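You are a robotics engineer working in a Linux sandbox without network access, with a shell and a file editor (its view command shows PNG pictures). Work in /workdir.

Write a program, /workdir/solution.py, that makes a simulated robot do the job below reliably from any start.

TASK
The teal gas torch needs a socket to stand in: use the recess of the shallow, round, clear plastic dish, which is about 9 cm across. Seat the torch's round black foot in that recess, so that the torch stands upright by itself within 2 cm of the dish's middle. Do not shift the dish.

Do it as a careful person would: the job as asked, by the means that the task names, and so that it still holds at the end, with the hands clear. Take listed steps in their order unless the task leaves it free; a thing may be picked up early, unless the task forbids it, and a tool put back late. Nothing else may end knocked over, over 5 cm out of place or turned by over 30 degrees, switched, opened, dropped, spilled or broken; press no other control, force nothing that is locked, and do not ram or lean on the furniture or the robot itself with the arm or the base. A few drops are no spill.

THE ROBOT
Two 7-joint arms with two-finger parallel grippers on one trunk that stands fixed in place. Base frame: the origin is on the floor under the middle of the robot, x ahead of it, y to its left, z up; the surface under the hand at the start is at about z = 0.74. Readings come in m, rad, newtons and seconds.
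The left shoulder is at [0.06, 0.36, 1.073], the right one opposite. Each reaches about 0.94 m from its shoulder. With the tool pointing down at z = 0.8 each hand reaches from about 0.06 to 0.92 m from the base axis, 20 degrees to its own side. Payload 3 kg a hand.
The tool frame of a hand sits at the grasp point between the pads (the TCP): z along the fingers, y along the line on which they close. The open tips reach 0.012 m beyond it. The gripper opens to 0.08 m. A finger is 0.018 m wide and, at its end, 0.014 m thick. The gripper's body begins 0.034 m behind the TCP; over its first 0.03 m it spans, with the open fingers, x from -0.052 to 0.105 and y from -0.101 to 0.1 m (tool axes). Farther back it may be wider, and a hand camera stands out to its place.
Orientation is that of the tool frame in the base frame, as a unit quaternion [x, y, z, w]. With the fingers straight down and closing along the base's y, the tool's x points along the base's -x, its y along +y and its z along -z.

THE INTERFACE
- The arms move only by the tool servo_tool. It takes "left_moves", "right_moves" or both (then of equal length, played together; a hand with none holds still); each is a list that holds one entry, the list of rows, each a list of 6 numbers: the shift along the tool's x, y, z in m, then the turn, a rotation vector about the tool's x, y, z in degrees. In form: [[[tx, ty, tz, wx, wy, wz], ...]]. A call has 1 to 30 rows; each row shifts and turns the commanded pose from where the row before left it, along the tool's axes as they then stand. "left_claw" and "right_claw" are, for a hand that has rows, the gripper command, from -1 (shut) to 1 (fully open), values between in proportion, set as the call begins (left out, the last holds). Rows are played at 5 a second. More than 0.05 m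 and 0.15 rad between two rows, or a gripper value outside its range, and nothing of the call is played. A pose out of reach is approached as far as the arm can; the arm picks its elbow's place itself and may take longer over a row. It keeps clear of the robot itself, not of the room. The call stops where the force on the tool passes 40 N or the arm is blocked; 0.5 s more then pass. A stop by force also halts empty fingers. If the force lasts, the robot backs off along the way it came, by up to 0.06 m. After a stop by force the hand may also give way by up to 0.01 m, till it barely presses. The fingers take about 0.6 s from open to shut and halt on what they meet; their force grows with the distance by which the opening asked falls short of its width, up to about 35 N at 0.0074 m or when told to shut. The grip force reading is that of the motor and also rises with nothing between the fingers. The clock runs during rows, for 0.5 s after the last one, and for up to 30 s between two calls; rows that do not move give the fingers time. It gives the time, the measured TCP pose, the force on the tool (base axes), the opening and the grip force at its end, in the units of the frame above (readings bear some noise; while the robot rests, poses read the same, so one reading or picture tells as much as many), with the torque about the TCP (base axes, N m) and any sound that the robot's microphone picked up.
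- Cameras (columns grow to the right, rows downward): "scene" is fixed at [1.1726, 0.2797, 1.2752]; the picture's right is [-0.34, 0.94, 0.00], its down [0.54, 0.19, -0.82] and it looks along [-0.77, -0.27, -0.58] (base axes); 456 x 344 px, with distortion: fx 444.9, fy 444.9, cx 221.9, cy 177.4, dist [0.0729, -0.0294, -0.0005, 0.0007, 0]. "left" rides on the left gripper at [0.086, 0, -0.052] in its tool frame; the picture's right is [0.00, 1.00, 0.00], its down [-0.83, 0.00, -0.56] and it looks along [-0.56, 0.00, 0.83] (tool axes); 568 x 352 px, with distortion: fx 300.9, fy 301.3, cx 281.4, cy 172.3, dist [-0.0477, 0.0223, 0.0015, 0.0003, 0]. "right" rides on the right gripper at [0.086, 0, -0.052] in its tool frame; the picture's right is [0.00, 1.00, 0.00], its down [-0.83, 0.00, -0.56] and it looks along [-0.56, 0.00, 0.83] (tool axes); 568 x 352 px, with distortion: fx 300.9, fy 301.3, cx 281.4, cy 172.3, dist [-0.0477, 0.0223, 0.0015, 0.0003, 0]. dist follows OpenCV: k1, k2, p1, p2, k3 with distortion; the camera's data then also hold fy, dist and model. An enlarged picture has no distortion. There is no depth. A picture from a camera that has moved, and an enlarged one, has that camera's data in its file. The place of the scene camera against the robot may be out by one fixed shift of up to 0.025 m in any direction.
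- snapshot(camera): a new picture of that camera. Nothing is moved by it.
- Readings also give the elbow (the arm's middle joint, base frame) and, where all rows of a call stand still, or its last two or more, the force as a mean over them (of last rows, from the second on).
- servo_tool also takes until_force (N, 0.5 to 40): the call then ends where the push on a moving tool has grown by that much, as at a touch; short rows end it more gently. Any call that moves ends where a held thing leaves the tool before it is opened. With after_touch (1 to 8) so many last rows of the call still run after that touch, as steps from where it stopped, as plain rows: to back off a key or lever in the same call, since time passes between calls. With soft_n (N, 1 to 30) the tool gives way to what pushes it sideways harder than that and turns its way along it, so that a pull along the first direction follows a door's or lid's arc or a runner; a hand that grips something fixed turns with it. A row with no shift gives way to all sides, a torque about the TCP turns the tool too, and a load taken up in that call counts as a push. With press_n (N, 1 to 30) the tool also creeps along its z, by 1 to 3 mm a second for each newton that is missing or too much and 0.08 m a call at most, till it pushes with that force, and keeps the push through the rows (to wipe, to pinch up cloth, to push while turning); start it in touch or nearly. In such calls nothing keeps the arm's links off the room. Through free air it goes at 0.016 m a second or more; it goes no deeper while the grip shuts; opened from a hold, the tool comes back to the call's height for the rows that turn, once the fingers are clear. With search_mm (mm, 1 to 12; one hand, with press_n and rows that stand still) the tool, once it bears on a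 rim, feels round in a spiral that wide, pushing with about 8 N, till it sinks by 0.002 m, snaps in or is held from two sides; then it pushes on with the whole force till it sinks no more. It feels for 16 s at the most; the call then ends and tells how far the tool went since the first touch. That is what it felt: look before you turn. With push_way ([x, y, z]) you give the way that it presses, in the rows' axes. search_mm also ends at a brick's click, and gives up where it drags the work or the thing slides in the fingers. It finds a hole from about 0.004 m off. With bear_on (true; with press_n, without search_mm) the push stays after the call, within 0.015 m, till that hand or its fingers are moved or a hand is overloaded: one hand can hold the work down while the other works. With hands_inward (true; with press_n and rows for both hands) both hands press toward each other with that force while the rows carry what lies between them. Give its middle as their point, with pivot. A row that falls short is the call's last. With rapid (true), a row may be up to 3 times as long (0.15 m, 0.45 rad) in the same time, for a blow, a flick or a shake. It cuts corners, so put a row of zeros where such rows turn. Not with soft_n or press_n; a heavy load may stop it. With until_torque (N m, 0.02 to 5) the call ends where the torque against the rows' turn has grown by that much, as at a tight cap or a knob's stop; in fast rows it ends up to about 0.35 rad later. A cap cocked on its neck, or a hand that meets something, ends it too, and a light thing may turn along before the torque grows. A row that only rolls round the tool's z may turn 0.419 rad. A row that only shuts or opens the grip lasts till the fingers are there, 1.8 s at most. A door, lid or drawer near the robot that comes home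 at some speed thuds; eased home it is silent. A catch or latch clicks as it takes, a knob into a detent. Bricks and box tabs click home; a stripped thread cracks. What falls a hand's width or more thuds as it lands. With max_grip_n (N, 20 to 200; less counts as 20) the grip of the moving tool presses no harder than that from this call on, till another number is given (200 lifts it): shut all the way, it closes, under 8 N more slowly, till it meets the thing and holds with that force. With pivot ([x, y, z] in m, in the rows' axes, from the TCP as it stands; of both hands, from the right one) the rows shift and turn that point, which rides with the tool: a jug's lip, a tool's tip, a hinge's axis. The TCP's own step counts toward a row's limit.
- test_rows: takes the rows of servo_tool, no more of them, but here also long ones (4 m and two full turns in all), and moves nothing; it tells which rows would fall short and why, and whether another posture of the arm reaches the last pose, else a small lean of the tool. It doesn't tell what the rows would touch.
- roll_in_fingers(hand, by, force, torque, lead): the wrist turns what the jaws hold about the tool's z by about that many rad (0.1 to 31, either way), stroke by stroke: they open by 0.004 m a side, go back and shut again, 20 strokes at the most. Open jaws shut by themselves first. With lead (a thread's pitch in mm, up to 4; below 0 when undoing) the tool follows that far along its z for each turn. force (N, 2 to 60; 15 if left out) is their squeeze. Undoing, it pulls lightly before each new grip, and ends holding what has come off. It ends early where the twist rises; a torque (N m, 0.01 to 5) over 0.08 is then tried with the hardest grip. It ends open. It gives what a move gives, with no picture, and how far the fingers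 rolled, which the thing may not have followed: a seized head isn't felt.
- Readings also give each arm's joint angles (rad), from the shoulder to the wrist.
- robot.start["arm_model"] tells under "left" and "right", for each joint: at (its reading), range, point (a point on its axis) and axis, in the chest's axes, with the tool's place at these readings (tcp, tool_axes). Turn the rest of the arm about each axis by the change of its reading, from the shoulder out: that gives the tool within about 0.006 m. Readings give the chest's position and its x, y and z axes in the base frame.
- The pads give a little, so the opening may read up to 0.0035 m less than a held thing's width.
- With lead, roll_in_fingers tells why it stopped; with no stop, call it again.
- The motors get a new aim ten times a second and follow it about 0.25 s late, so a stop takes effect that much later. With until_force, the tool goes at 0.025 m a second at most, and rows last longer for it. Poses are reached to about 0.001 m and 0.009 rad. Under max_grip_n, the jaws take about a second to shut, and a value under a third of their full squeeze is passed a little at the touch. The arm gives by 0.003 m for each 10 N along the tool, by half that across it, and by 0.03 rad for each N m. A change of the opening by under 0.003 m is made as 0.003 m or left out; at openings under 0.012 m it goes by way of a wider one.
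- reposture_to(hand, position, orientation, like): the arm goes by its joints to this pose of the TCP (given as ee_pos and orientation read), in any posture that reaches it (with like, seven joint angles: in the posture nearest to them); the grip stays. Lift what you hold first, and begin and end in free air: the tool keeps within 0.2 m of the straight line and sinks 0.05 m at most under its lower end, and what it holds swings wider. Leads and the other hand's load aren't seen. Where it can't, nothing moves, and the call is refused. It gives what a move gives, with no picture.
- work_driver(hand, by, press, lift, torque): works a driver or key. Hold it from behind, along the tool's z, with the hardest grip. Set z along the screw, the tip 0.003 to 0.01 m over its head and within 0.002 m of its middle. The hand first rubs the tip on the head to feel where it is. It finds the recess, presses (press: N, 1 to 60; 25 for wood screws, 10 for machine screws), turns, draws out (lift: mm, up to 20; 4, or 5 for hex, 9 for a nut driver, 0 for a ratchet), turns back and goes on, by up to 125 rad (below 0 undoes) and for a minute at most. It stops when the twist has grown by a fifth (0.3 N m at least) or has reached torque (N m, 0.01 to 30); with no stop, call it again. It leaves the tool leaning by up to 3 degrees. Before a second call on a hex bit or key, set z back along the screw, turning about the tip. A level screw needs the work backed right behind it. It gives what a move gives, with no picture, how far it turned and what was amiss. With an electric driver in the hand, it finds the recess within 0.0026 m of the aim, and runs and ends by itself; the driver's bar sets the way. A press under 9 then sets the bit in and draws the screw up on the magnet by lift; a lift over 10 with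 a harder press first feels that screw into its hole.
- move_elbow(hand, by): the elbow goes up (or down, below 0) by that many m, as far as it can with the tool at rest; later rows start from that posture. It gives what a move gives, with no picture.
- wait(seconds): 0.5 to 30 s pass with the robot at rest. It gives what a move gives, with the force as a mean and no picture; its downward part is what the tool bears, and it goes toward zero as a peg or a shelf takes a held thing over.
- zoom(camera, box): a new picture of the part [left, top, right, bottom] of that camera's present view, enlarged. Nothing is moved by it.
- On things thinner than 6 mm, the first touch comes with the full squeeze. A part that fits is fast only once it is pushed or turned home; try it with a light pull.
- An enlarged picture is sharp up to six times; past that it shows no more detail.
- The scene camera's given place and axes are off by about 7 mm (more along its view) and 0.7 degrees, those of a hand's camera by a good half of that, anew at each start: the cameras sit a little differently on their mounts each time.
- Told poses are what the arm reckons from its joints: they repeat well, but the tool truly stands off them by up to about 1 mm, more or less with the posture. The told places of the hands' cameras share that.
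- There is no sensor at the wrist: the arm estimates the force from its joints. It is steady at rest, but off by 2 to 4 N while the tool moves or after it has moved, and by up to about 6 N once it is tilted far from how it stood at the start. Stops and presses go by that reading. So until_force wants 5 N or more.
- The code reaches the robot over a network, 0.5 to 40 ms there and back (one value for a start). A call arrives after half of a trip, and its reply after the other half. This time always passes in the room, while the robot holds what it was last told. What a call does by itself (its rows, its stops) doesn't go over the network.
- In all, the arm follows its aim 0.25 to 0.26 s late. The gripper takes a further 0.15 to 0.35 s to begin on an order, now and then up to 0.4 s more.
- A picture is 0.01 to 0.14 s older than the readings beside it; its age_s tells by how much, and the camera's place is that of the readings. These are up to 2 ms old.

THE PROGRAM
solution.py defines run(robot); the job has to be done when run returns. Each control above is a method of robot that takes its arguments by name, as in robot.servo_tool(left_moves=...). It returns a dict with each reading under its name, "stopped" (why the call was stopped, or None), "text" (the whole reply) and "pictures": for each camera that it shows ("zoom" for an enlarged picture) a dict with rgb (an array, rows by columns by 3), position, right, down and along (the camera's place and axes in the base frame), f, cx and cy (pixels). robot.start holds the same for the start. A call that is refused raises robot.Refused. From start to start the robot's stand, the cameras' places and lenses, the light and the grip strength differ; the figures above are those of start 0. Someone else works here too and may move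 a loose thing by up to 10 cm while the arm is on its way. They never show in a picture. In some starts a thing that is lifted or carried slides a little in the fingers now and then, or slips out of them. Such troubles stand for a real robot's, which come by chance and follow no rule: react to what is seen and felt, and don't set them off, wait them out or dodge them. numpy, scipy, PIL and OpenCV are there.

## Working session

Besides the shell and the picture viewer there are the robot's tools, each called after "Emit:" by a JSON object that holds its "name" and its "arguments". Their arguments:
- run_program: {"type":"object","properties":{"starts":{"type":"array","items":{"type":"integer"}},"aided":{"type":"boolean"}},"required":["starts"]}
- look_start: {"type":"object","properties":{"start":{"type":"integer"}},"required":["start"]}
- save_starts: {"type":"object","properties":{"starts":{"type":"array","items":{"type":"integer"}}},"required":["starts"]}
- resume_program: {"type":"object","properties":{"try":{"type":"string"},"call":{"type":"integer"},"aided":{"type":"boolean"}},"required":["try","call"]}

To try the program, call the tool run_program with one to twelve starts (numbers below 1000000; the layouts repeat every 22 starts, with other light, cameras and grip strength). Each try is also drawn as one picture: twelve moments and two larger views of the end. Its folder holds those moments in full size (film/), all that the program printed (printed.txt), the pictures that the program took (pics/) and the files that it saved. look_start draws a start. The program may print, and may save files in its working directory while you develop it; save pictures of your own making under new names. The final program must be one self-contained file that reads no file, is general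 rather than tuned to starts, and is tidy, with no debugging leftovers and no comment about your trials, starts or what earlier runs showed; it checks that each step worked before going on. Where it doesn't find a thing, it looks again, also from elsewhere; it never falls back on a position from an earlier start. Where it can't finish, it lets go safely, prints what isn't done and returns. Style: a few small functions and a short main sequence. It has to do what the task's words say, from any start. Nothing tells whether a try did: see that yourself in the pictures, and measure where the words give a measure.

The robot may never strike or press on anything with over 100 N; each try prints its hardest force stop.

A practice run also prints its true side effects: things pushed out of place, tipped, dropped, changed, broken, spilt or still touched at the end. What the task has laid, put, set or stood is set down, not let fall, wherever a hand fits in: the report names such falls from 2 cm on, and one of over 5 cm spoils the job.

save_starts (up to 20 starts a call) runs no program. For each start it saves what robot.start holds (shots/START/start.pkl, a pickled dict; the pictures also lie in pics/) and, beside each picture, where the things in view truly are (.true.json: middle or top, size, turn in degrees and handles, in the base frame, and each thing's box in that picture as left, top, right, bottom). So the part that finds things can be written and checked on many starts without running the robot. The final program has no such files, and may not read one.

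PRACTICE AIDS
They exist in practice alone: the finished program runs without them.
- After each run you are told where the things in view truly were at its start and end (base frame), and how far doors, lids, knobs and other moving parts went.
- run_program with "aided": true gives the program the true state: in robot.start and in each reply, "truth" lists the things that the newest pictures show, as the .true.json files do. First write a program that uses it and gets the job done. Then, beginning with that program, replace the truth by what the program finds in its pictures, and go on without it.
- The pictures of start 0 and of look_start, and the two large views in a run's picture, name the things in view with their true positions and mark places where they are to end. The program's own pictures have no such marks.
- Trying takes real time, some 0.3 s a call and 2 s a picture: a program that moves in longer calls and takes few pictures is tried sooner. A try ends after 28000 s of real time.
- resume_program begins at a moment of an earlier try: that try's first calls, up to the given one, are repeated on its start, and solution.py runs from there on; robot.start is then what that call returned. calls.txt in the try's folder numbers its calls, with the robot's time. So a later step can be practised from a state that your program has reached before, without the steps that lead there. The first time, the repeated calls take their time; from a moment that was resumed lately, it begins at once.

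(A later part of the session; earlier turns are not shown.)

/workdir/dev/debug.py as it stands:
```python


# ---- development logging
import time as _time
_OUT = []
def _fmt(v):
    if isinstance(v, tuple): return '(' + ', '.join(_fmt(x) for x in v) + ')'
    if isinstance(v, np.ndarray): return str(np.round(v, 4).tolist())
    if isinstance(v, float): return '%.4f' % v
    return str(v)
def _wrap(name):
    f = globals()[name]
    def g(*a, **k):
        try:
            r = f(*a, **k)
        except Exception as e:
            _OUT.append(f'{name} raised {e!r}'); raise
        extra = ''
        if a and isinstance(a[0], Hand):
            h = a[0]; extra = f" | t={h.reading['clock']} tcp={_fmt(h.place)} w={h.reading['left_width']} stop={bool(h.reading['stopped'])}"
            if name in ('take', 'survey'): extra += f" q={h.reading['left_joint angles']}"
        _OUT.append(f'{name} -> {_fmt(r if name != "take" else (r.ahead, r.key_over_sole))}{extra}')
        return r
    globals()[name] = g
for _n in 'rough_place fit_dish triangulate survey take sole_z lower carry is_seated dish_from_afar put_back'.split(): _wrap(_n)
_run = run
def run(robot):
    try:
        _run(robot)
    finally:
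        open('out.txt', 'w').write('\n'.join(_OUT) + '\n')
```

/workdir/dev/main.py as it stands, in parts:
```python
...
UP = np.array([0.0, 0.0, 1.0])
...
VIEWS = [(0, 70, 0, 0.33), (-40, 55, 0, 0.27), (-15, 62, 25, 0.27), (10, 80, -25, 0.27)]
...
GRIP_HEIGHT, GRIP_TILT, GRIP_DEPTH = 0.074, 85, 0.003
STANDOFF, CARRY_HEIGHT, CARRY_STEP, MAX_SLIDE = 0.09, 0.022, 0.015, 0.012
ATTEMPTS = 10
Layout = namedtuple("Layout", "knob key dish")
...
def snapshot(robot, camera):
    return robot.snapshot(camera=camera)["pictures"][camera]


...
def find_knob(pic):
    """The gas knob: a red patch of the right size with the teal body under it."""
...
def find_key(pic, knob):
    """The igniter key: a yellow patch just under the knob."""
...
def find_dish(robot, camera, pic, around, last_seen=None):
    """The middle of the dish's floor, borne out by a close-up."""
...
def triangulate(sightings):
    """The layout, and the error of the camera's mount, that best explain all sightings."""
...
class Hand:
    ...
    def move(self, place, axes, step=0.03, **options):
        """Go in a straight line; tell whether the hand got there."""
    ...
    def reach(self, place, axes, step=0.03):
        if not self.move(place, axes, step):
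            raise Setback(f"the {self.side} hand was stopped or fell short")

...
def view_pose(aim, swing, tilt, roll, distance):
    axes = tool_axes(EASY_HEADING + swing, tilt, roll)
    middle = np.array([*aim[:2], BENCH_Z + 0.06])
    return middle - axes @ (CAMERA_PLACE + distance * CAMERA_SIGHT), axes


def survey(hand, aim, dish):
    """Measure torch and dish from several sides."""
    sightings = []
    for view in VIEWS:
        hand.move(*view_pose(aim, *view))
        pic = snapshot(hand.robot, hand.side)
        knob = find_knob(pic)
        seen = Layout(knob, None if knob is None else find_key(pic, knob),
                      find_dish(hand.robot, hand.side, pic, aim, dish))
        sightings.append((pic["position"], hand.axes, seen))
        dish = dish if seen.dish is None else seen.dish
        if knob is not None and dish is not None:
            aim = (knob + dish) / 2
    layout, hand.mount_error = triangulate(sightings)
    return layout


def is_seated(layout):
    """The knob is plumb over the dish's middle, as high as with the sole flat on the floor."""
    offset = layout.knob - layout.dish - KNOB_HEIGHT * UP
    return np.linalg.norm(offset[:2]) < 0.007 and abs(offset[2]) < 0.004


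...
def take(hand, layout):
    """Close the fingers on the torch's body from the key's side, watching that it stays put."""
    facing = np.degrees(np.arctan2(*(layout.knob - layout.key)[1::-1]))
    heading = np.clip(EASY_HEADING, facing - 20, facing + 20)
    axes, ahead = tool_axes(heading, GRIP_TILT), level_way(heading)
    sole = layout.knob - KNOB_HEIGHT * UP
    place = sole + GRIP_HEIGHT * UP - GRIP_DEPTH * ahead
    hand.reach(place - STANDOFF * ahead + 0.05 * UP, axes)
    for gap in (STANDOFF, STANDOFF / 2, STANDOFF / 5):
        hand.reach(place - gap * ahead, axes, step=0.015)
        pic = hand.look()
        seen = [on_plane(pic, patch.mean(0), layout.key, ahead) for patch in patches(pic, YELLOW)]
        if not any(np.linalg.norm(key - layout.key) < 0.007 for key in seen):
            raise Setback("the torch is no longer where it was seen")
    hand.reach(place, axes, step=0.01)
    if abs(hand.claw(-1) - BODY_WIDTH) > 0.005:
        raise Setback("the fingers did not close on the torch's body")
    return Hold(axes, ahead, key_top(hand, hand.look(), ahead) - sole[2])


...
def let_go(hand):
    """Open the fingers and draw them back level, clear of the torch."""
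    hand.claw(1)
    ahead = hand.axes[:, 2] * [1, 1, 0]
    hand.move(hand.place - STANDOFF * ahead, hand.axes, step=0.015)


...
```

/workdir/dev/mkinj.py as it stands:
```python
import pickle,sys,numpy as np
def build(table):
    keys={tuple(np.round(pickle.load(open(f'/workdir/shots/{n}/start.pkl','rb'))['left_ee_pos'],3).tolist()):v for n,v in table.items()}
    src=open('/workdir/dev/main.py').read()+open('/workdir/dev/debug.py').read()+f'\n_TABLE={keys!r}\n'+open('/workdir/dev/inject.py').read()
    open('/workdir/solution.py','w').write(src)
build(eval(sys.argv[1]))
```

Emit:
{"name": "run_program", "arguments": {"starts": [15,21,22,23,24,25,26,27], "aided": true}}

```text
start 15: the program ran to its end; ended at 92 s after 127 calls; force stops 0; side effects: none; picture: runs/015_start15/film.png
truly, at the start (base frame, m): butane torch middle [0.759, -0.051, 0.818], turned -135.0 degrees; clear wire dish middle [0.834, 0.071, 0.754], turned -135.0 degrees; kitchen scale tare button middle [0.526, -0.109, 0.759], slid to -0.0 (shut 0.0, open 0.002); kitchen scale middle [0.626, -0.131, 0.749], turned -135.0 degrees; torch gas knob middle [0.748, -0.041, 0.901], turned to 0.0 degrees (shut 0.0, open 120.0); torch igniter key middle [0.729, -0.022, 0.871], slid to -0.0 (shut 0.0, open 0.005); end drawer middle [0.714, -0.132, 0.646], slid to 0.0 (shut 0.0, open 0.32); desk lamp middle [0.849, -0.34, 0.968], turned -135.0 degrees; sooted clay tile middle [0.834, 0.071, 0.744], turned -45.0 degrees; steel parts cup middle [0.891, -0.141, 0.758], turned -135.0 degrees; desk lamp switch middle [0.867, -0.424, 0.762], slid to -0.0 (shut 0.0, open 0.002)
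truly, at the end (base frame, m): butane torch middle [0.846, 0.063, 0.83], turned -134.0 degrees; clear wire dish middle [0.836, 0.074, 0.754], turned -135.0 degrees; torch igniter key middle [0.816, 0.092, 0.883], slid to -0.0 (shut 0.0, open 0.005); torch gas knob middle [0.835, 0.074, 0.914], turned to 0.0 degrees (shut 0.0, open 120.0); sooted clay tile middle [0.836, 0.074, 0.744], turned -44.0 degrees; phone middle [0.956, 0.202, 0.794], turned -177.0 degrees; phone stand middle [0.956, 0.235, 0.77], turned -177.0 degrees; small plastic disc middle [0.955, 0.305, 0.742], turned -135.0 degrees; wire drawer middle [0.888, 0.042, 0.646], slid to 0.0 (shut 0.0, open 0.32); balled tissue middle [1.046, 0.227, 0.749]; kitchen scale middle [0.626, -0.131, 0.749], turned -135.0 degrees; brass sheet middle [1.064, 0.289, 0.74], turned -135.0 degrees; kitchen scale tare button middle [0.526, -0.109, 0.759], slid to -0.0 (shut 0.0, open 0.002); striped tissue pack middle [1.072, 0.072, 0.768]; red wire coil middle [1.074, 0.282, 0.759], turned -135.0 degrees; steel parts cup middle [0.891, -0.141, 0.758], turned -135.0 degrees
truly, parts that move: kitchen scale tare button slides from 0 (shut) to 2 (open) mm: -0 at the start, -0 to -0 on the way, -0 at the end; torch gas knob turns from 0 (shut) to 120 (open) degrees: 0 at the start, 0 to 0 on the way, 0 at the end; torch igniter key slides from 0 (shut) to 5 (open) mm: -0 at the start, -0 to -0 on the way, -0 at the end; end drawer slides from 0 (shut) to 320 (open) mm: 0 at the start, 0 to 0 on the way, 0 at the end; desk lamp switch slides from 0 (shut) to 2 (open) mm: -0 at the start, -0 to -0 on the way, -0 at the end; wire drawer slides from 0 (shut) to 320 (open) mm: 0 at the start, 0 to 0 on the way, 0 at the end
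('slack', 6)
Attempt 1: the torch slipped in the fingers.
Done: the torch stands in the dish.

start 21: the program ran to its end; ended at 87 s after 123 calls; force stops 0; side effects: none; picture: runs/015_start21/film.png
truly, at the start (base frame, m): butane torch middle [0.759, -0.052, 0.818], turned -135.0 degrees; clear wire dish middle [0.834, 0.071, 0.754], turned -135.0 degrees; kitchen scale tare button middle [0.526, -0.109, 0.759], slid to -0.0 (shut 0.0, open 0.002); kitchen scale middle [0.626, -0.131, 0.749], turned -135.0 degrees; torch gas knob middle [0.748, -0.041, 0.901], turned to 0.0 degrees (shut 0.0, open 120.0); torch igniter key middle [0.729, -0.022, 0.871], slid to -0.0 (shut 0.0, open 0.005); end drawer middle [0.714, -0.132, 0.646], slid to 0.0 (shut 0.0, open 0.32); desk lamp middle [0.849, -0.34, 0.968], turned -135.0 degrees; sooted clay tile middle [0.834, 0.071, 0.744], turned -45.0 degrees
truly, at the end (base frame, m): butane torch middle [0.841, 0.059, 0.83], turned -148.0 degrees; clear wire dish middle [0.834, 0.071, 0.754], turned -135.0 degrees; torch igniter key middle [0.819, 0.095, 0.883], slid to -0.0 (shut 0.0, open 0.005); torch gas knob middle [0.833, 0.072, 0.914], turned to 0.0 degrees (shut 0.0, open 120.0); sooted clay tile middle [0.834, 0.071, 0.744], turned -45.0 degrees; phone middle [0.956, 0.202, 0.794], turned -177.0 degrees; phone stand middle [0.956, 0.235, 0.77], turned -177.0 degrees; small plastic disc middle [0.955, 0.305, 0.742], turned -135.0 degrees; wire drawer middle [0.888, 0.042, 0.646], slid to 0.0 (shut 0.0, open 0.32); balled tissue middle [1.046, 0.227, 0.749]; kitchen scale middle [0.626, -0.131, 0.749], turned -135.0 degrees; brass shanked ball burr middle [1.02, 0.342, 0.742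], turned -135.0 degrees; kitchen scale tare button middle [0.526, -0.109, 0.759], slid to -0.0 (shut 0.0, open 0.002); striped tissue pack middle [1.072, 0.072, 0.768]; steel parts cup middle [0.891, -0.141, 0.758], turned -135.0 degrees; red wire coil middle [1.074, 0.282, 0.759], turned -135.0 degrees
truly, parts that move: kitchen scale tare button slides from 0 (shut) to 2 (open) mm: -0 at the start, -0 to -0 on the way, -0 at the end; torch gas knob turns from 0 (shut) to 120 (open) degrees: 0 at the start, 0 to 0 on the way, 0 at the end; torch igniter key slides from 0 (shut) to 5 (open) mm: -0 at the start, -0 to -0 on the way, -0 at the end; end drawer slides from 0 (shut) to 320 (open) mm: 0 at the start, 0 to 0 on the way, 0 at the end; wire drawer slides from 0 (shut) to 320 (open) mm: 0 at the start, 0 to 0 on the way, 0 at the end; desk lamp switch slides from 0 (shut) to 2 (open) mm: -0 at the start, -0 to -0 on the way, -0 at the end; upper side drawer slides from 0 (shut) to 320 (open) mm: 45 at the start, 45 to 45 on the way, 45 at the end
('slack', 5)
Attempt 1: the torch slipped in the fingers.
Done: the torch stands in the dish.

start 22: the program ran to its end; ended at 89 s after 128 calls; force stops 0; side effects: none; picture: runs/015_start22/film.png
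truly, at the start (base frame, m): butane torch middle [0.723, -0.016, 0.818], turned -135.0 degrees; clear wire dish middle [0.799, 0.106, 0.754], turned -135.0 degrees; torch gas knob middle [0.713, -0.006, 0.901], turned to 0.0 degrees (shut 0.0, open 120.0); torch igniter key middle [0.694, 0.013, 0.871], slid to -0.0 (shut 0.0, open 0.005); kitchen scale middle [0.59, -0.095, 0.749], turned -135.0 degrees; kitchen scale tare button middle [0.491, -0.073, 0.759], slid to -0.0 (shut 0.0, open 0.002); sooted clay tile middle [0.799, 0.106, 0.744], turned -45.0 degrees; phone middle [0.921, 0.237, 0.794], turned -177.0 degrees; desk lamp middle [0.814, -0.304, 0.968], turned -135.0 degrees; phone stand middle [0.921, 0.27, 0.77], turned -177.0 degrees; steel parts cup middle [0.856, -0.106, 0.758], turned -135.0 degrees; small plastic disc middle [0.92, 0.34, 0.742], turned -135.0 degrees; end drawer middle [0.679, -0.097, 0.646], slid to 0.0 (shut 0.0, open 0.32); desk lamp switch middle [0.832, -0.388, 0.762], slid to -0.0 (shut 0.0, open 0.002); wire drawer middle [0.853, 0.077, 0.646], slid to 0.0 (shut 0.0, open 0.32); balled tissue middle [1.011, 0.262, 0.749]
truly, at the end (base frame, m): butane torch middle [0.809, 0.096, 0.83], turned -138.0 degrees; clear wire dish middle [0.8, 0.107, 0.754], turned -135.0 degrees; torch igniter key middle [0.781, 0.127, 0.883], slid to -0.0 (shut 0.0, open 0.005); torch gas knob middle [0.799, 0.108, 0.914], turned to 0.0 degrees (shut 0.0, open 120.0); sooted clay tile middle [0.799, 0.106, 0.744], turned -45.0 degrees; phone middle [0.921, 0.237, 0.794], turned -177.0 degrees; phone stand middle [0.921, 0.27, 0.77], turned -177.0 degrees; wire drawer middle [0.853, 0.077, 0.646], slid to 0.0 (shut 0.0, open 0.32); balled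 tissue middle [1.011, 0.262, 0.749]; kitchen scale middle [0.59, -0.095, 0.749], turned -135.0 degrees; kitchen scale tare button middle [0.491, -0.073, 0.759], slid to -0.0 (shut 0.0, open 0.002); striped tissue pack middle [1.037, 0.108, 0.768]; brass sheet middle [1.028, 0.324, 0.74], turned -135.0 degrees; steel parts cup middle [0.856, -0.106, 0.758], turned -135.0 degrees; red wire coil middle [1.039, 0.317, 0.759], turned -135.0 degrees; end drawer middle [0.679, -0.097, 0.646], slid to 0.0 (shut 0.0, open 0.32)
truly, parts that move: torch gas knob turns from 0 (shut) to 120 (open) degrees: 0 at the start, 0 to 0 on the way, 0 at the end; torch igniter key slides from 0 (shut) to 5 (open) mm: -0 at the start, -0 to -0 on the way, -0 at the end; kitchen scale tare button slides from 0 (shut) to 2 (open) mm: -0 at the start, -0 to -0 on the way, -0 at the end; end drawer slides from 0 (shut) to 320 (open) mm: 0 at the start, 0 to 0 on the way, 0 at the end; desk lamp switch slides from 0 (shut) to 2 (open) mm: -0 at the start, -0 to -0 on the way, -0 at the end; wire drawer slides from 0 (shut) to 320 (open) mm: 0 at the start, 0 to 0 on the way, 0 at the end
('slack', 7)
Attempt 1: the torch slipped in the fingers.
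Done: the torch stands in the dish.

start 23: the program ran to its end; ended at 71 s after 91 calls; force stops 0; side effects: none; picture: runs/015_start23/film.png
truly, at the start (base frame, m): butane torch middle [0.794, -0.087, 0.818], turned -135.0 degrees; clear wire dish middle [0.87, 0.036, 0.754], turned -135.0 degrees; kitchen scale tare button middle [0.561, -0.144, 0.759], slid to -0.0 (shut 0.0, open 0.002); kitchen scale middle [0.661, -0.166, 0.749], turned -135.0 degrees; torch gas knob middle [0.783, -0.076, 0.901], turned to 0.0 degrees (shut 0.0, open 120.0); torch igniter key middle [0.765, -0.057, 0.871], slid to -0.0 (shut 0.0, open 0.005); end drawer middle [0.75, -0.168, 0.646], slid to 0.0 (shut 0.0, open 0.32); desk lamp middle [0.884, -0.375, 0.968], turned -135.0 degrees; sooted clay tile middle [0.87, 0.036, 0.744], turned -45.0 degrees; phone middle [0.992, 0.167, 0.794], turned -177.0 degrees; steel parts cup middle [0.926, -0.177, 0.758], turned -135.0 degrees; phone stand middle [0.992, 0.2, 0.77], turned -177.0 degrees
truly, at the end (base frame, m): butane torch middle [0.881, 0.024, 0.83], turned -135.0 degrees; clear wire dish middle [0.87, 0.036, 0.754], turned -135.0 degrees; torch igniter key middle [0.852, 0.054, 0.883], slid to -0.0 (shut 0.0, open 0.005); torch gas knob middle [0.871, 0.035, 0.914], turned to 0.0 degrees (shut 0.0, open 120.0); sooted clay tile middle [0.87, 0.036, 0.744], turned -45.0 degrees; phone middle [0.992, 0.167, 0.794], turned -177.0 degrees; phone stand middle [0.992, 0.2, 0.77], turned -177.0 degrees; small plastic disc middle [0.99, 0.27, 0.742], turned -135.0 degrees; wire drawer middle [0.923, 0.007, 0.646], slid to 0.0 (shut 0.0, open 0.32); balled tissue middle [1.081, 0.192,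 0.749]; kitchen scale middle [0.661, -0.166, 0.749], turned -135.0 degrees; brass shanked ball burr middle [1.055, 0.307, 0.742], turned -135.0 degrees; kitchen scale tare button middle [0.561, -0.144, 0.759], slid to -0.0 (shut 0.0, open 0.002); striped tissue pack middle [1.108, 0.037, 0.768]; brass sheet middle [1.099, 0.253, 0.74], turned -135.0 degrees; steel parts cup middle [0.926, -0.177, 0.758], turned -135.0 degrees
truly, parts that move: kitchen scale tare button slides from 0 (shut) to 2 (open) mm: -0 at the start, -0 to -0 on the way, -0 at the end; torch gas knob turns from 0 (shut) to 120 (open) degrees: 0 at the start, 0 to 0 on the way, 0 at the end; torch igniter key slides from 0 (shut) to 5 (open) mm: -0 at the start, -0 to -0 on the way, -0 at the end; end drawer slides from 0 (shut) to 320 (open) mm: 0 at the start, 0 to 0 on the way, 0 at the end; wire drawer slides from 0 (shut) to 320 (open) mm: 0 at the start, 0 to 0 on the way, 0 at the end; upper side drawer slides from 0 (shut) to 320 (open) mm: 45 at the start, 45 to 45 on the way, 45 at the end; desk lamp switch slides from 0 (shut) to 2 (open) mm: -0 at the start, -0 to -0 on the way, -0 at the end
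('torch', [0.02, 0.02, 0])
Attempt 1: the torch is no longer where it was seen.
Done: the torch stands in the dish.

start 24: the program ran to its end; ended at 154 s after 193 calls; force stops 0; side effects: none; picture: runs/015_start24/film.png
truly, at the start (base frame, m): butane torch middle [0.759, -0.051, 0.818], turned -135.0 degrees; clear wire dish middle [0.834, 0.071, 0.754], turned -135.0 degrees; kitchen scale tare button middle [0.526, -0.109, 0.759], slid to -0.0 (shut 0.0, open 0.002); kitchen scale middle [0.626, -0.131, 0.749], turned -135.0 degrees; torch gas knob middle [0.748, -0.041, 0.901], turned to 0.0 degrees (shut 0.0, open 120.0); torch igniter key middle [0.729, -0.022, 0.871], slid to -0.0 (shut 0.0, open 0.005)
truly, at the end (base frame, m): butane torch middle [0.829, -0.112, 0.818], turned -135.0 degrees; clear wire dish middle [0.834, 0.071, 0.754], turned -135.0 degrees; sooted clay tile middle [0.834, 0.071, 0.744], turned -45.0 degrees; torch igniter key middle [0.8, -0.082, 0.871], slid to -0.0 (shut 0.0, open 0.005); torch gas knob middle [0.819, -0.101, 0.901], turned to 0.0 degrees (shut 0.0, open 120.0); phone middle [0.956, 0.202, 0.794], turned -177.0 degrees; kitchen scale middle [0.626, -0.131, 0.749], turned -135.0 degrees; wire drawer middle [0.888, 0.042, 0.646], slid to 0.0 (shut 0.0, open 0.32); phone stand middle [0.956, 0.235, 0.77], turned -177.0 degrees; kitchen scale tare button middle [0.526, -0.109, 0.759], slid to -0.0 (shut 0.0, open 0.002); steel parts cup middle [0.891, -0.141, 0.758], turned -135.0 degrees; end drawer middle [0.714, -0.132, 0.646], slid to 0.0 (shut 0.0, open 0.32); small plastic disc middle [0.955, 0.305, 0.742], turned -135.0 degrees; striped tissue pack middle [1.072,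 0.072, 0.768]; red wire coil middle [1.074, 0.282, 0.759], turned -135.0 degrees; crumpled tissue middle [1.123, 0.187, 0.748], its own corners [[1.146, 0.253, 0.741], [1.084, 0.237, 0.741], [1.105, 0.123, 0.747], [1.157, 0.132, 0.752]], 88% lying open
truly, parts that move: kitchen scale tare button slides from 0 (shut) to 2 (open) mm: -0 at the start, -0 to -0 on the way, -0 at the end; torch gas knob turns from 0 (shut) to 120 (open) degrees: 0 at the start, 0 to 0 on the way, 0 at the end; torch igniter key slides from 0 (shut) to 5 (open) mm: -0 at the start, -0 to -0 on the way, -0 at the end; end drawer slides from 0 (shut) to 320 (open) mm: 0 at the start, 0 to 0 on the way, 0 at the end; wire drawer slides from 0 (shut) to 320 (open) mm: 0 at the start, 0 to 0 on the way, 0 at the end; desk lamp switch slides from 0 (shut) to 2 (open) mm: -0 at the start, -0 to -0 on the way, -0 at the end
('move', [0.07, -0.06, 0], 0)
Attempt 1: the torch is no longer where it was seen.
Attempt 2: the knob was not seen from enough sides.
Attempt 3: the knob was not seen from enough sides.
Attempt 4: the knob was not seen from enough sides.
Attempt 5: the knob was not seen from enough sides.
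Attempt 6: the knob was not seen from enough sides.
Attempt 7: the knob was not seen from enough sides.
Attempt 8: the knob was not seen from enough sides.
Attempt 9: the knob was not seen from enough sides.
Attempt 10: the knob was not seen from enough sides.
Attempt 11: the knob was not seen from enough sides.
Not done: the torch was not seen to stand in the dish.

start 25: the program ran to its end; ended at 97 s after 122 calls; force stops 0; side effects: none; picture: runs/015_start25/film.png
truly, at the start (base frame, m): butane torch middle [0.723, -0.016, 0.818], turned -135.0 degrees; clear wire dish middle [0.799, 0.106, 0.754], turned -135.0 degrees; torch gas knob middle [0.713, -0.006, 0.901], turned to 0.0 degrees (shut 0.0, open 120.0); kitchen scale tare button middle [0.491, -0.073, 0.759], slid to -0.0 (shut 0.0, open 0.002); kitchen scale middle [0.59, -0.095, 0.749], turned -135.0 degrees; torch igniter key middle [0.694, 0.013, 0.871], slid to -0.0 (shut 0.0, open 0.005); desk lamp middle [0.814, -0.304, 0.968], turned -135.0 degrees
truly, at the end (base frame, m): butane torch middle [0.812, 0.103, 0.83], turned -110.0 degrees; clear wire dish middle [0.799, 0.106, 0.754], turned -135.0 degrees; torch igniter key middle [0.773, 0.117, 0.883], slid to -0.0 (shut 0.0, open 0.005); torch gas knob middle [0.798, 0.108, 0.914], turned to 0.0 degrees (shut 0.0, open 120.0); sooted clay tile middle [0.799, 0.106, 0.744], turned -45.0 degrees; phone middle [0.921, 0.237, 0.794], turned -177.0 degrees; phone stand middle [0.921, 0.27, 0.77], turned -177.0 degrees; wire drawer middle [0.853, 0.077, 0.646], slid to 0.0 (shut 0.0, open 0.32); kitchen scale middle [0.59, -0.095, 0.749], turned -135.0 degrees; balled tissue middle [1.011, 0.262, 0.749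]; kitchen scale tare button middle [0.491, -0.073, 0.759], slid to -0.0 (shut 0.0, open 0.002); striped tissue pack middle [1.037, 0.108, 0.768]; brass sheet middle [1.028, 0.324, 0.74], turned -135.0 degrees; steel parts cup middle [0.856, -0.106, 0.758], turned -135.0 degrees; end drawer middle [0.679, -0.097, 0.646], slid to 0.0 (shut 0.0, open 0.32); red wire coil middle [1.039, 0.317, 0.759], turned -135.0 degrees
truly, parts that move: torch gas knob turns from 0 (shut) to 120 (open) degrees: 0 at the start, 0 to 0 on the way, 0 at the end; kitchen scale tare button slides from 0 (shut) to 2 (open) mm: -0 at the start, -0 to -0 on the way, -0 at the end; torch igniter key slides from 0 (shut) to 5 (open) mm: -0 at the start, -0 to -0 on the way, -0 at the end; end drawer slides from 0 (shut) to 320 (open) mm: 0 at the start, 0 to 0 on the way, 0 at the end; wire drawer slides from 0 (shut) to 320 (open) mm: 0 at the start, 0 to 0 on the way, 0 at the end; desk lamp switch slides from 0 (shut) to 2 (open) mm: -0 at the start, -0 to -0 on the way, -0 at the end
('move', [-0.06, 0.07, 0], 25)
Attempt 1: the torch is no longer where it was seen.
Done: the torch stands in the dish.

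start 26: the program ran to its end; ended at 107 s after 168 calls; force stops 0; side effects: none; picture: runs/015_start26/film.png
truly, at the start (base frame, m): butane torch middle [0.794, -0.087, 0.818], turned -135.0 degrees; clear wire dish middle [0.87, 0.035, 0.754], turned -135.0 degrees; kitchen scale tare button middle [0.561, -0.144, 0.759], slid to -0.0 (shut 0.0, open 0.002); torch gas knob middle [0.783, -0.076, 0.901], turned to 0.0 degrees (shut 0.0, open 120.0); kitchen scale middle [0.661, -0.166, 0.749], turned -135.0 degrees; torch igniter key middle [0.765, -0.057, 0.871], slid to -0.0 (shut 0.0, open 0.005); end drawer middle [0.75, -0.168, 0.646], slid to 0.0 (shut 0.0, open 0.32); desk lamp middle [0.884, -0.375, 0.968], turned -135.0 degrees; steel parts cup middle [0.926, -0.177, 0.758], turned -135.0 degrees
truly, at the end (base frame, m): butane torch middle [0.88, 0.024, 0.83], turned -135.0 degrees; clear wire dish middle [0.87, 0.035, 0.754], turned -135.0 degrees; torch igniter key middle [0.851, 0.053, 0.883], slid to -0.0 (shut 0.0, open 0.005); torch gas knob middle [0.87, 0.035, 0.914], turned to 0.0 degrees (shut 0.0, open 120.0); sooted clay tile middle [0.87, 0.035, 0.744], turned -45.0 degrees; phone middle [0.992, 0.166, 0.794], turned -177.0 degrees; phone stand middle [0.992, 0.2, 0.77], turned -177.0 degrees; small plastic disc middle [0.99, 0.269, 0.742], turned -135.0 degrees; wire drawer middle [0.923, 0.006, 0.646], slid to 0.0 (shut 0.0, open 0.32); kitchen scale middle [0.661, -0.166, 0.749], turned -135.0 degrees; balled tissue middle [1.081, 0.191, 0.749]; brass shanked ball burr middle [1.055, 0.307, 0.742], turned -135.0 degrees; kitchen scale tare button middle [0.561, -0.144, 0.759], slid to -0.0 (shut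 0.0, open 0.002); striped tissue pack middle [1.108, 0.037, 0.768]; steel parts cup middle [0.926, -0.177, 0.758], turned -135.0 degrees; brass sheet middle [1.099, 0.253, 0.74], turned -135.0 degrees
truly, parts that move: kitchen scale tare button slides from 0 (shut) to 2 (open) mm: -0 at the start, -0 to -0 on the way, -0 at the end; torch gas knob turns from 0 (shut) to 120 (open) degrees: 0 at the start, 0 to 0 on the way, 0 at the end; torch igniter key slides from 0 (shut) to 5 (open) mm: -0 at the start, -0 to -0 on the way, -0 at the end; end drawer slides from 0 (shut) to 320 (open) mm: 0 at the start, 0 to 0 on the way, 0 at the end; wire drawer slides from 0 (shut) to 320 (open) mm: 0 at the start, 0 to 0 on the way, 0 at the end; desk lamp switch slides from 0 (shut) to 2 (open) mm: -0 at the start, -0 to -0 on the way, -0 at the end; upper side drawer slides from 0 (shut) to 320 (open) mm: 45 at the start, 45 to 45 on the way, 45 at the end
('dish', [0.04, 0.03, 0])
Attempt 1: the foot did not come to rest on the dish's floor.
Done: the torch stands in the dish.

start 27: the program ran to its end; ended at 139 s after 186 calls; force stops 0; side effects: none; picture: runs/015_start27/film.png
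truly, at the start (base frame, m): butane torch middle [0.759, -0.051, 0.818], turned -135.0 degrees; clear wire dish middle [0.834, 0.071, 0.754], turned -135.0 degrees; torch gas knob middle [0.748, -0.041, 0.901], turned to 0.0 degrees (shut 0.0, open 120.0); torch igniter key middle [0.729, -0.022, 0.871], slid to -0.0 (shut 0.0, open 0.005); kitchen scale tare button middle [0.526, -0.109, 0.759], slid to -0.0 (shut 0.0, open 0.002); kitchen scale middle [0.626, -0.131, 0.749], turned -135.0 degrees; desk lamp middle [0.849, -0.34, 0.968], turned -135.0 degrees
truly, at the end (base frame, m): butane torch middle [0.837, 0.058, 0.83], turned -165.0 degrees; clear wire dish middle [0.835, 0.071, 0.754], turned -135.0 degrees; torch igniter key middle [0.827, 0.098, 0.883], slid to -0.0 (shut 0.0, open 0.005); torch gas knob middle [0.834, 0.072, 0.914], turned to 0.0 degrees (shut 0.0, open 120.0); sooted clay tile middle [0.834, 0.071, 0.744], turned -45.0 degrees; phone middle [0.956, 0.202, 0.794], turned -177.0 degrees; phone stand middle [0.956, 0.235, 0.77], turned -177.0 degrees; small plastic disc middle [0.955, 0.305, 0.742], turned -135.0 degrees; wire drawer middle [0.888, 0.042, 0.646], slid to 0.0 (shut 0.0, open 0.32); kitchen scale middle [0.626, -0.131, 0.749], turned -135.0 degrees; balled tissue middle [1.046, 0.227, 0.749]; kitchen scale tare button middle [0.526, -0.109, 0.759], slid to -0.0 (shut 0.0, open 0.002); striped tissue pack middle [1.072, 0.072, 0.768]; steel parts cup middle [0.891, -0.141, 0.758], turned -135.0 degrees; brass sheet middle [1.064, 0.289, 0.74], turned -135.0 degrees; end drawer middle [0.714, -0.132, 0.646], slid to 0.0 (shut 0.0, open 0.32)
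truly, parts that move: torch gas knob turns from 0 (shut) to 120 (open) degrees: 0 at the start, 0 to 0 on the way, 0 at the end; torch igniter key slides from 0 (shut) to 5 (open) mm: -0 at the start, -0 to -0 on the way, -0 at the end; kitchen scale tare button slides from 0 (shut) to 2 (open) mm: -0 at the start, -0 to -0 on the way, -0 at the end; end drawer slides from 0 (shut) to 320 (open) mm: 0 at the start, 0 to 0 on the way, 0 at the end; wire drawer slides from 0 (shut) to 320 (open) mm: 0 at the start, 0 to 0 on the way, 0 at the end; desk lamp switch slides from 0 (shut) to 2 (open) mm: -0 at the start, -0 to -0 on the way, -0 at the end
('move', [0.05, -0.03, 0], -30)
Attempt 1: the torch is no longer where it was seen.
Attempt 2: the knob was not seen from enough sides.
Attempt 3: the knob was not seen from enough sides.
Attempt 4: the knob was not seen from enough sides.
Attempt 5: the knob was not seen from enough sides.
Attempt 6: the knob was not seen from enough sides.
Done: the torch stands in the dish.
```

```bash
cd /workdir/dev; python - <<'E'
import glob,cv2,numpy as np
fs=sorted(glob.glob('../runs/015_start24/pics/*left.png'))
print(len(fs)); ims=[cv2.imread(f) for f in fs[-5:]]; print(fs[-5:])
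ims.append(np.zeros_like(ims[0]))
cv2.imwrite('s.png',np.vstack([np.hstack(ims[:3]),np.hstack(ims[3:])]))
E
grep -v fit_dish ../runs/015_start15/out.txt | cut -c1-260 | sed -n 1,45p
```

```text
68
['../runs/015_start24/pics/202_left.png', '../runs/015_start24/pics/206_left.png', '../runs/015_start24/pics/209_left.png', '../runs/015_start24/pics/212_left.png', '../runs/015_start24/pics/216_left.png']
rough_place -> [0.7512, -0.0459, 0.902]
triangulate -> (([0.7484, -0.0422, 0.9004], [0.7299, -0.0233, 0.8713], [0.8342, 0.0697, 0.7512]), [0.0034, 0.0012, 0.0012, -0.0018, 0.0034, -0.0034])
survey -> ([0.7484, -0.0422, 0.9004], [0.7299, -0.0233, 0.8713], [0.8342, 0.0697, 0.7512]) | t=14.9 tcp=[0.6778, 0.1344, 0.8877] w=0.0799 stop=False q=[-0.824, 1.058, 1.101, 2.073, 2.688, 0.592, -0.213]
   T torch [0.759, -0.051, 0.818] y-135.0 t0;  dish [0.834, 0.071, 0.754] y-135.0 t0;  knob [0.748, -0.041, 0.901] yNone tNone;  tile [0.834, 0.071, 0.744] y-45.0 t0
is_seated -> False
dish_from_afar -> [0.8261, 0.0848, 0.7512]
take -> ([0.7071, -0.7071, 0.0], 0.1393) | t=24.8 tcp=[0.7465, -0.0399, 0.8127] w=0.0391 stop=False q=[-0.213, 1.307, 0.89, 1.449, 2.414, 0.56, -0.349]
sole_z -> 0.7384 | t=24.8 tcp=[0.7465, -0.0399, 0.8127] w=0.0391 stop=False
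   T torch [0.759, -0.052, 0.853] y-135.0 t0;  dish [0.834, 0.071, 0.754] y-135.0 t0;  knob [0.748, -0.041, 0.936] yNone tNone;  tile [0.834, 0.071, 0.744] y-45.0 t0
sole_z -> 0.7731 | t=26.0 tcp=[0.7469, -0.0402, 0.8474] w=0.0391 stop=False
   T torch [0.767, -0.04, 0.852] y-135.0 t0;  dish [0.834, 0.071, 0.754] y-135.0 t0;  knob [0.757, -0.029, 0.935] yNone tNone;  tile [0.834, 0.071, 0.744] y-45.0 t0
sole_z -> 0.7721 | t=27.0 tcp=[0.7551, -0.0279, 0.8468] w=0.0391 stop=False
   T torch [0.776, -0.029, 0.854] y-135.0 t0;  dish [0.834, 0.071, 0.754] y-135.0 t0;  knob [0.765, -0.019, 0.937] yNone tNone;  tile [0.834, 0.071, 0.744] y-45.0 t0
sole_z -> 0.7741 | t=28.0 tcp=[0.7639, -0.0177, 0.8485] w=0.0391 stop=False
   T torch [0.784, -0.018, 0.852] y-135.0 t0;  dish [0.834, 0.071, 0.754] y-135.0 t0;  knob [0.773, -0.007, 0.936] yNone tNone;  tile [0.834, 0.071, 0.744] y-45.0 t0
sole_z -> 0.7727 | t=28.9 tcp=[0.7716, -0.0065, 0.8471] w=0.0391 stop=False
   T torch [0.793, -0.007, 0.854] y-135.0 t0;  dish [0.834, 0.071, 0.754] y-135.0 t0;  knob [0.782, 0.004, 0.937] yNone tNone;  tile [0.834, 0.071, 0.744] y-45.0 t0
sole_z -> 0.7745 | t=29.9 tcp=[0.7808, 0.0051, 0.8488] w=0.0391 stop=False
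SLACK torch [0.793, -0.008, 0.818] y-135.0 t0;  dish [0.834, 0.071, 0.754] y-135.0 t0;  knob [0.783, 0.003, 0.901] yNone tNone;  tile [0.834, 0.071, 0.744] y-45.0 t0
   T torch [0.801, 0.002, 0.818] y-135.0 t1;  dish [0.835, 0.072, 0.754] y-135.0 t0;  knob [0.791, 0.013, 0.902] yNone tNone;  tile [0.835, 0.072, 0.744] y-45.0 t0
sole_z -> 0.7384 | t=33.7 tcp=[0.7888, 0.0141, 0.8489] w=0.0391 stop=False
carry raised Setback('the torch slipped in the fingers')
sole_z -> 0.7384 | t=33.7 tcp=[0.7888, 0.0141, 0.8489] w=0.0391 stop=False
sole_z -> 0.7384 | t=33.7 tcp=[0.7888, 0.0141, 0.8489] w=0.0391 stop=False
   T torch [0.801, 0.003, 0.818] y-135.0 t0;  dish [0.836, 0.074, 0.754] y-135.0 t0;  knob [0.791, 0.014, 0.901] yNone tNone;  tile [0.836, 0.074, 0.744] y-44.0 t0
sole_z -> 0.7386 | t=34.5 tcp=[0.7887, 0.0155, 0.8488] w=0.0391 stop=False
   T torch [0.794, -0.008, 0.818] y-135.0 t0;  dish [0.836, 0.074, 0.754] y-135.0 t0;  knob [0.783, 0.002, 0.901] yNone tNone;  tile [0.836, 0.074, 0.744] y-44.0 t0
sole_z -> 0.7382 | t=35.5 tcp=[0.7814, 0.004, 0.8488] w=0.0391 stop=False
   T torch [0.784, -0.02, 0.819] y-135.0 t0;  dish [0.836, 0.074, 0.754] y-135.0 t0;  knob [0.773, -0.009, 0.902] yNone tNone;  tile [0.836, 0.074, 0.744] y-44.0 t0
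sole_z -> 0.7388 | t=36.4 tcp=[0.7714, -0.0078, 0.8492] w=0.0391 stop=False
   T torch [0.776, -0.031, 0.82] y-135.0 t0;  dish [0.836, 0.074, 0.754] y-135.0 t0;  knob [0.765, -0.02, 0.903] yNone tNone;  tile [0.836, 0.074, 0.744] y-44.0 t0
sole_z -> 0.7402 | t=37.4 tcp=[0.7632, -0.0184, 0.8509] w=0.0391 stop=False
   T torch [0.768, -0.042, 0.819] y-135.0 t0;  dish [0.836, 0.074, 0.754] y-135.0 t0;  knob [0.757, -0.031, 0.902] yNone tNone;  tile [0.836, 0.074, 0.744] y-44.0 t0
sole_z -> 0.7393 | t=38.3 tcp=[0.7553, -0.0299, 0.8499] w=0.0391 stop=False
   T torch [0.759, -0.052, 0.819] y-135.0 t0;  dish [0.836, 0.074, 0.754] y-135.0 t0;  knob [0.748, -0.041, 0.902] yNone tNone;  tile [0.836, 0.074, 0.744] y-44.0 t0
carry -> None | t=39.3 tcp=[0.7461, -0.0396, 0.8499] w=0.0391 stop=False
sole_z -> 0.7387 | t=40.5 tcp=[0.7466, -0.0401, 0.8486] w=0.0391 stop=True
lower -> True | t=40.5 tcp=[0.7466, -0.0401, 0.8486] w=0.0391 stop=True
put_back -> None | t=40.5 tcp=[0.7466, -0.0401, 0.8486] w=0.0391 stop=True
triangulate -> (([0.7472, -0.0432, 0.9009], [0.7287, -0.0243, 0.8719], [0.8355, 0.0728, 0.7518]), [0.0035, 0.002, 0.0005, -0.0021, 0.0039, -0.0019])
survey -> ([0.7472, -0.0432, 0.9009], [0.7287, -0.0243, 0.8719], [0.8355, 0.0728, 0.7518]) | t=54.2 tcp=[0.6784, 0.1355, 0.888] w=0.0799 stop=False q=[-0.688, 0.857, 0.962, 2.101, 2.667, 0.686, 0.024]
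   T torch [0.759, -0.052, 0.818] y-135.0 t0;  dish [0.836, 0.074, 0.754] y-135.0 t0;  knob [0.748, -0.042, 0.901] yNone tNone;  tile [0.836, 0.074, 0.744] y-44.0 t0
is_seated -> False
dish_from_afar -> [0.8281, 0.0881, 0.7518]
take -> ([0.7071, -0.7071, 0.0], 0.1395) | t=64.7 tcp=[0.7451, -0.0408, 0.8129] w=0.0391 stop=False q=[-0.108, 1.192, 0.731, 1.477, 2.477, 0.639, -0.222]
```

View /workdir/dev/s.png

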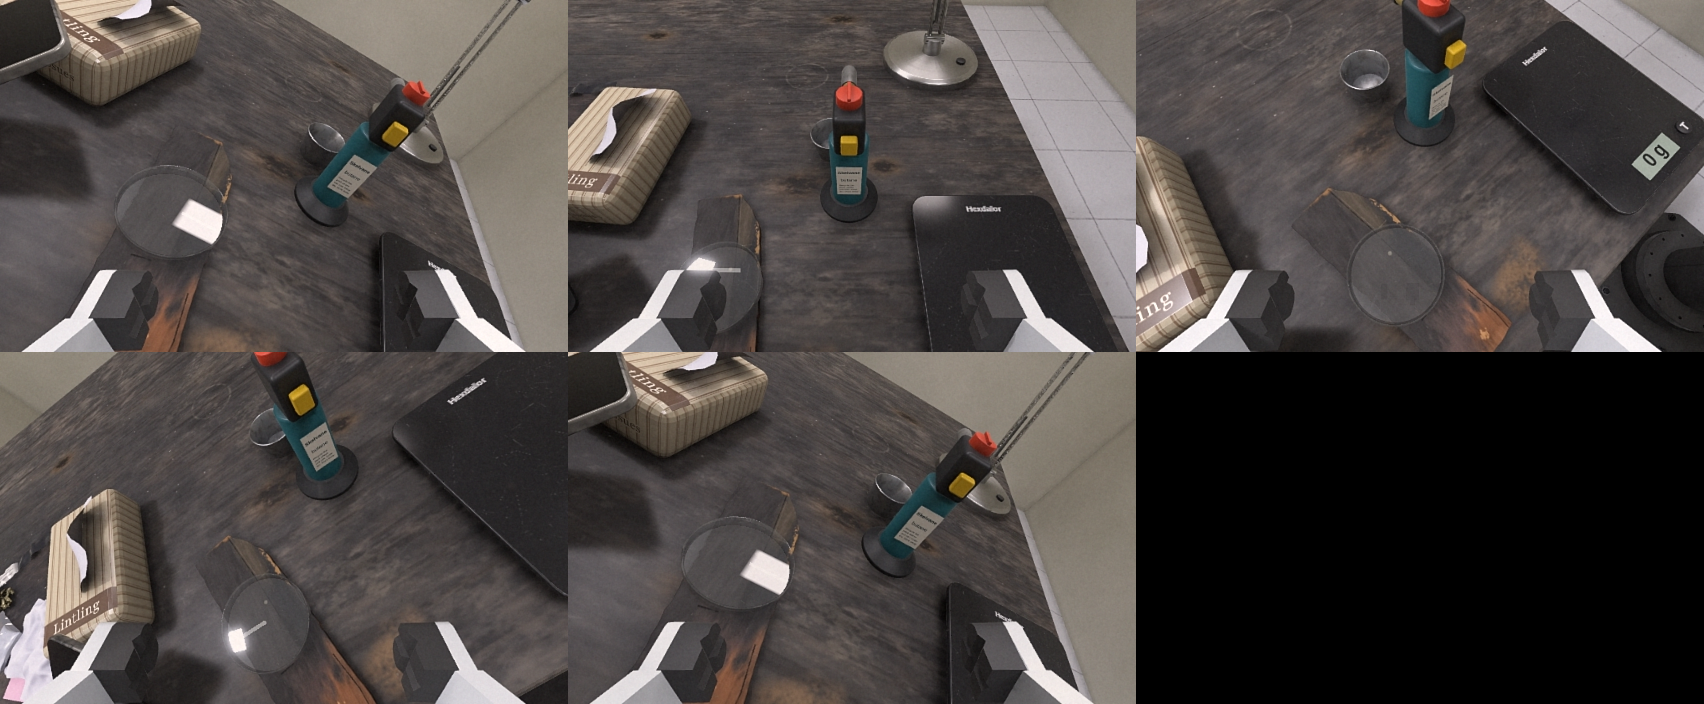

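```bash
cd /workdir/dev; python - <<'E'
s=open('main.py').read()
a=s.index('def survey'); b=s.index('def is_seated')
s=s[:a]+'''def survey(hand, aim, last_dish):
    """Measure torch and dish from several sides, stepping back where one of them does not show."""
    sightings = []
    for swing, tilt, roll, distance in VIEWS:
        for step_back in (0, 0.07, 0.14):
            hand.move(*view_pose(aim, swing, tilt, roll, distance + step_back))
            pic = snapshot(hand.robot, hand.side)
            knob, dish = find_knob(pic), find_dish(hand.robot, hand.side, pic, aim, last_dish)
            last_dish = last_dish if dish is None else dish
            if knob is not None:
                aim = knob if last_dish is None else (knob + last_dish) / 2
                if dish is not None:
                    break
        key = None if knob is None else find_key(pic, knob)
        sightings.append((pic["position"], hand.axes, Layout(knob, key, dish)))
    layout, hand.mount_error = triangulate(sightings)
    return layout


'''+s[b:]
s=s.replace('''    hand.reach(place - STANDOFF * ahead + 0.05 * UP, axes)
    for gap in (STANDOFF, STANDOFF / 2, STANDOFF / 5):
        hand.reach(place - gap * ahead, axes, step=0.015)
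''','''    for gap, rise in APPROACH:
        hand.reach(place - gap * ahead + rise * UP, axes, step=0.015)
''')
s=s.replace('''STANDOFF, CARRY_HEIGHT, CARRY_STEP, MAX_SLIDE = 0.09, 0.022, 0.015, 0.012''','''APPROACH = [(0.14, 0.05), (0.09, 0.01), (0.045, 0), (0.018, 0)]   # behind and above the grip
CARRY_HEIGHT, CARRY_STEP, MAX_SLIDE, RETREAT = 0.022, 0.01, 0.012, 0.09''')
s=s.replace('hand.place - STANDOFF * ahead, hand.axes','hand.place - RETREAT * ahead, hand.axes')
open('main.py','w').write(s)
E
grep -n STANDOFF main.py; python mkinj.py "{15:('slack',7),21:('slack',8),24:('move',[0.07,-0.06,0],0),27:('move',[0.05,-0.03,0],-30),23:('move',[0.07,-0.065,0],15),26:('move',[-0.07,0.07,0],-15),22:('move',[0.09,-0.01,0],0),25:('move',[0.02,-0.095,0],0)}"
```

```text
(no output)
```

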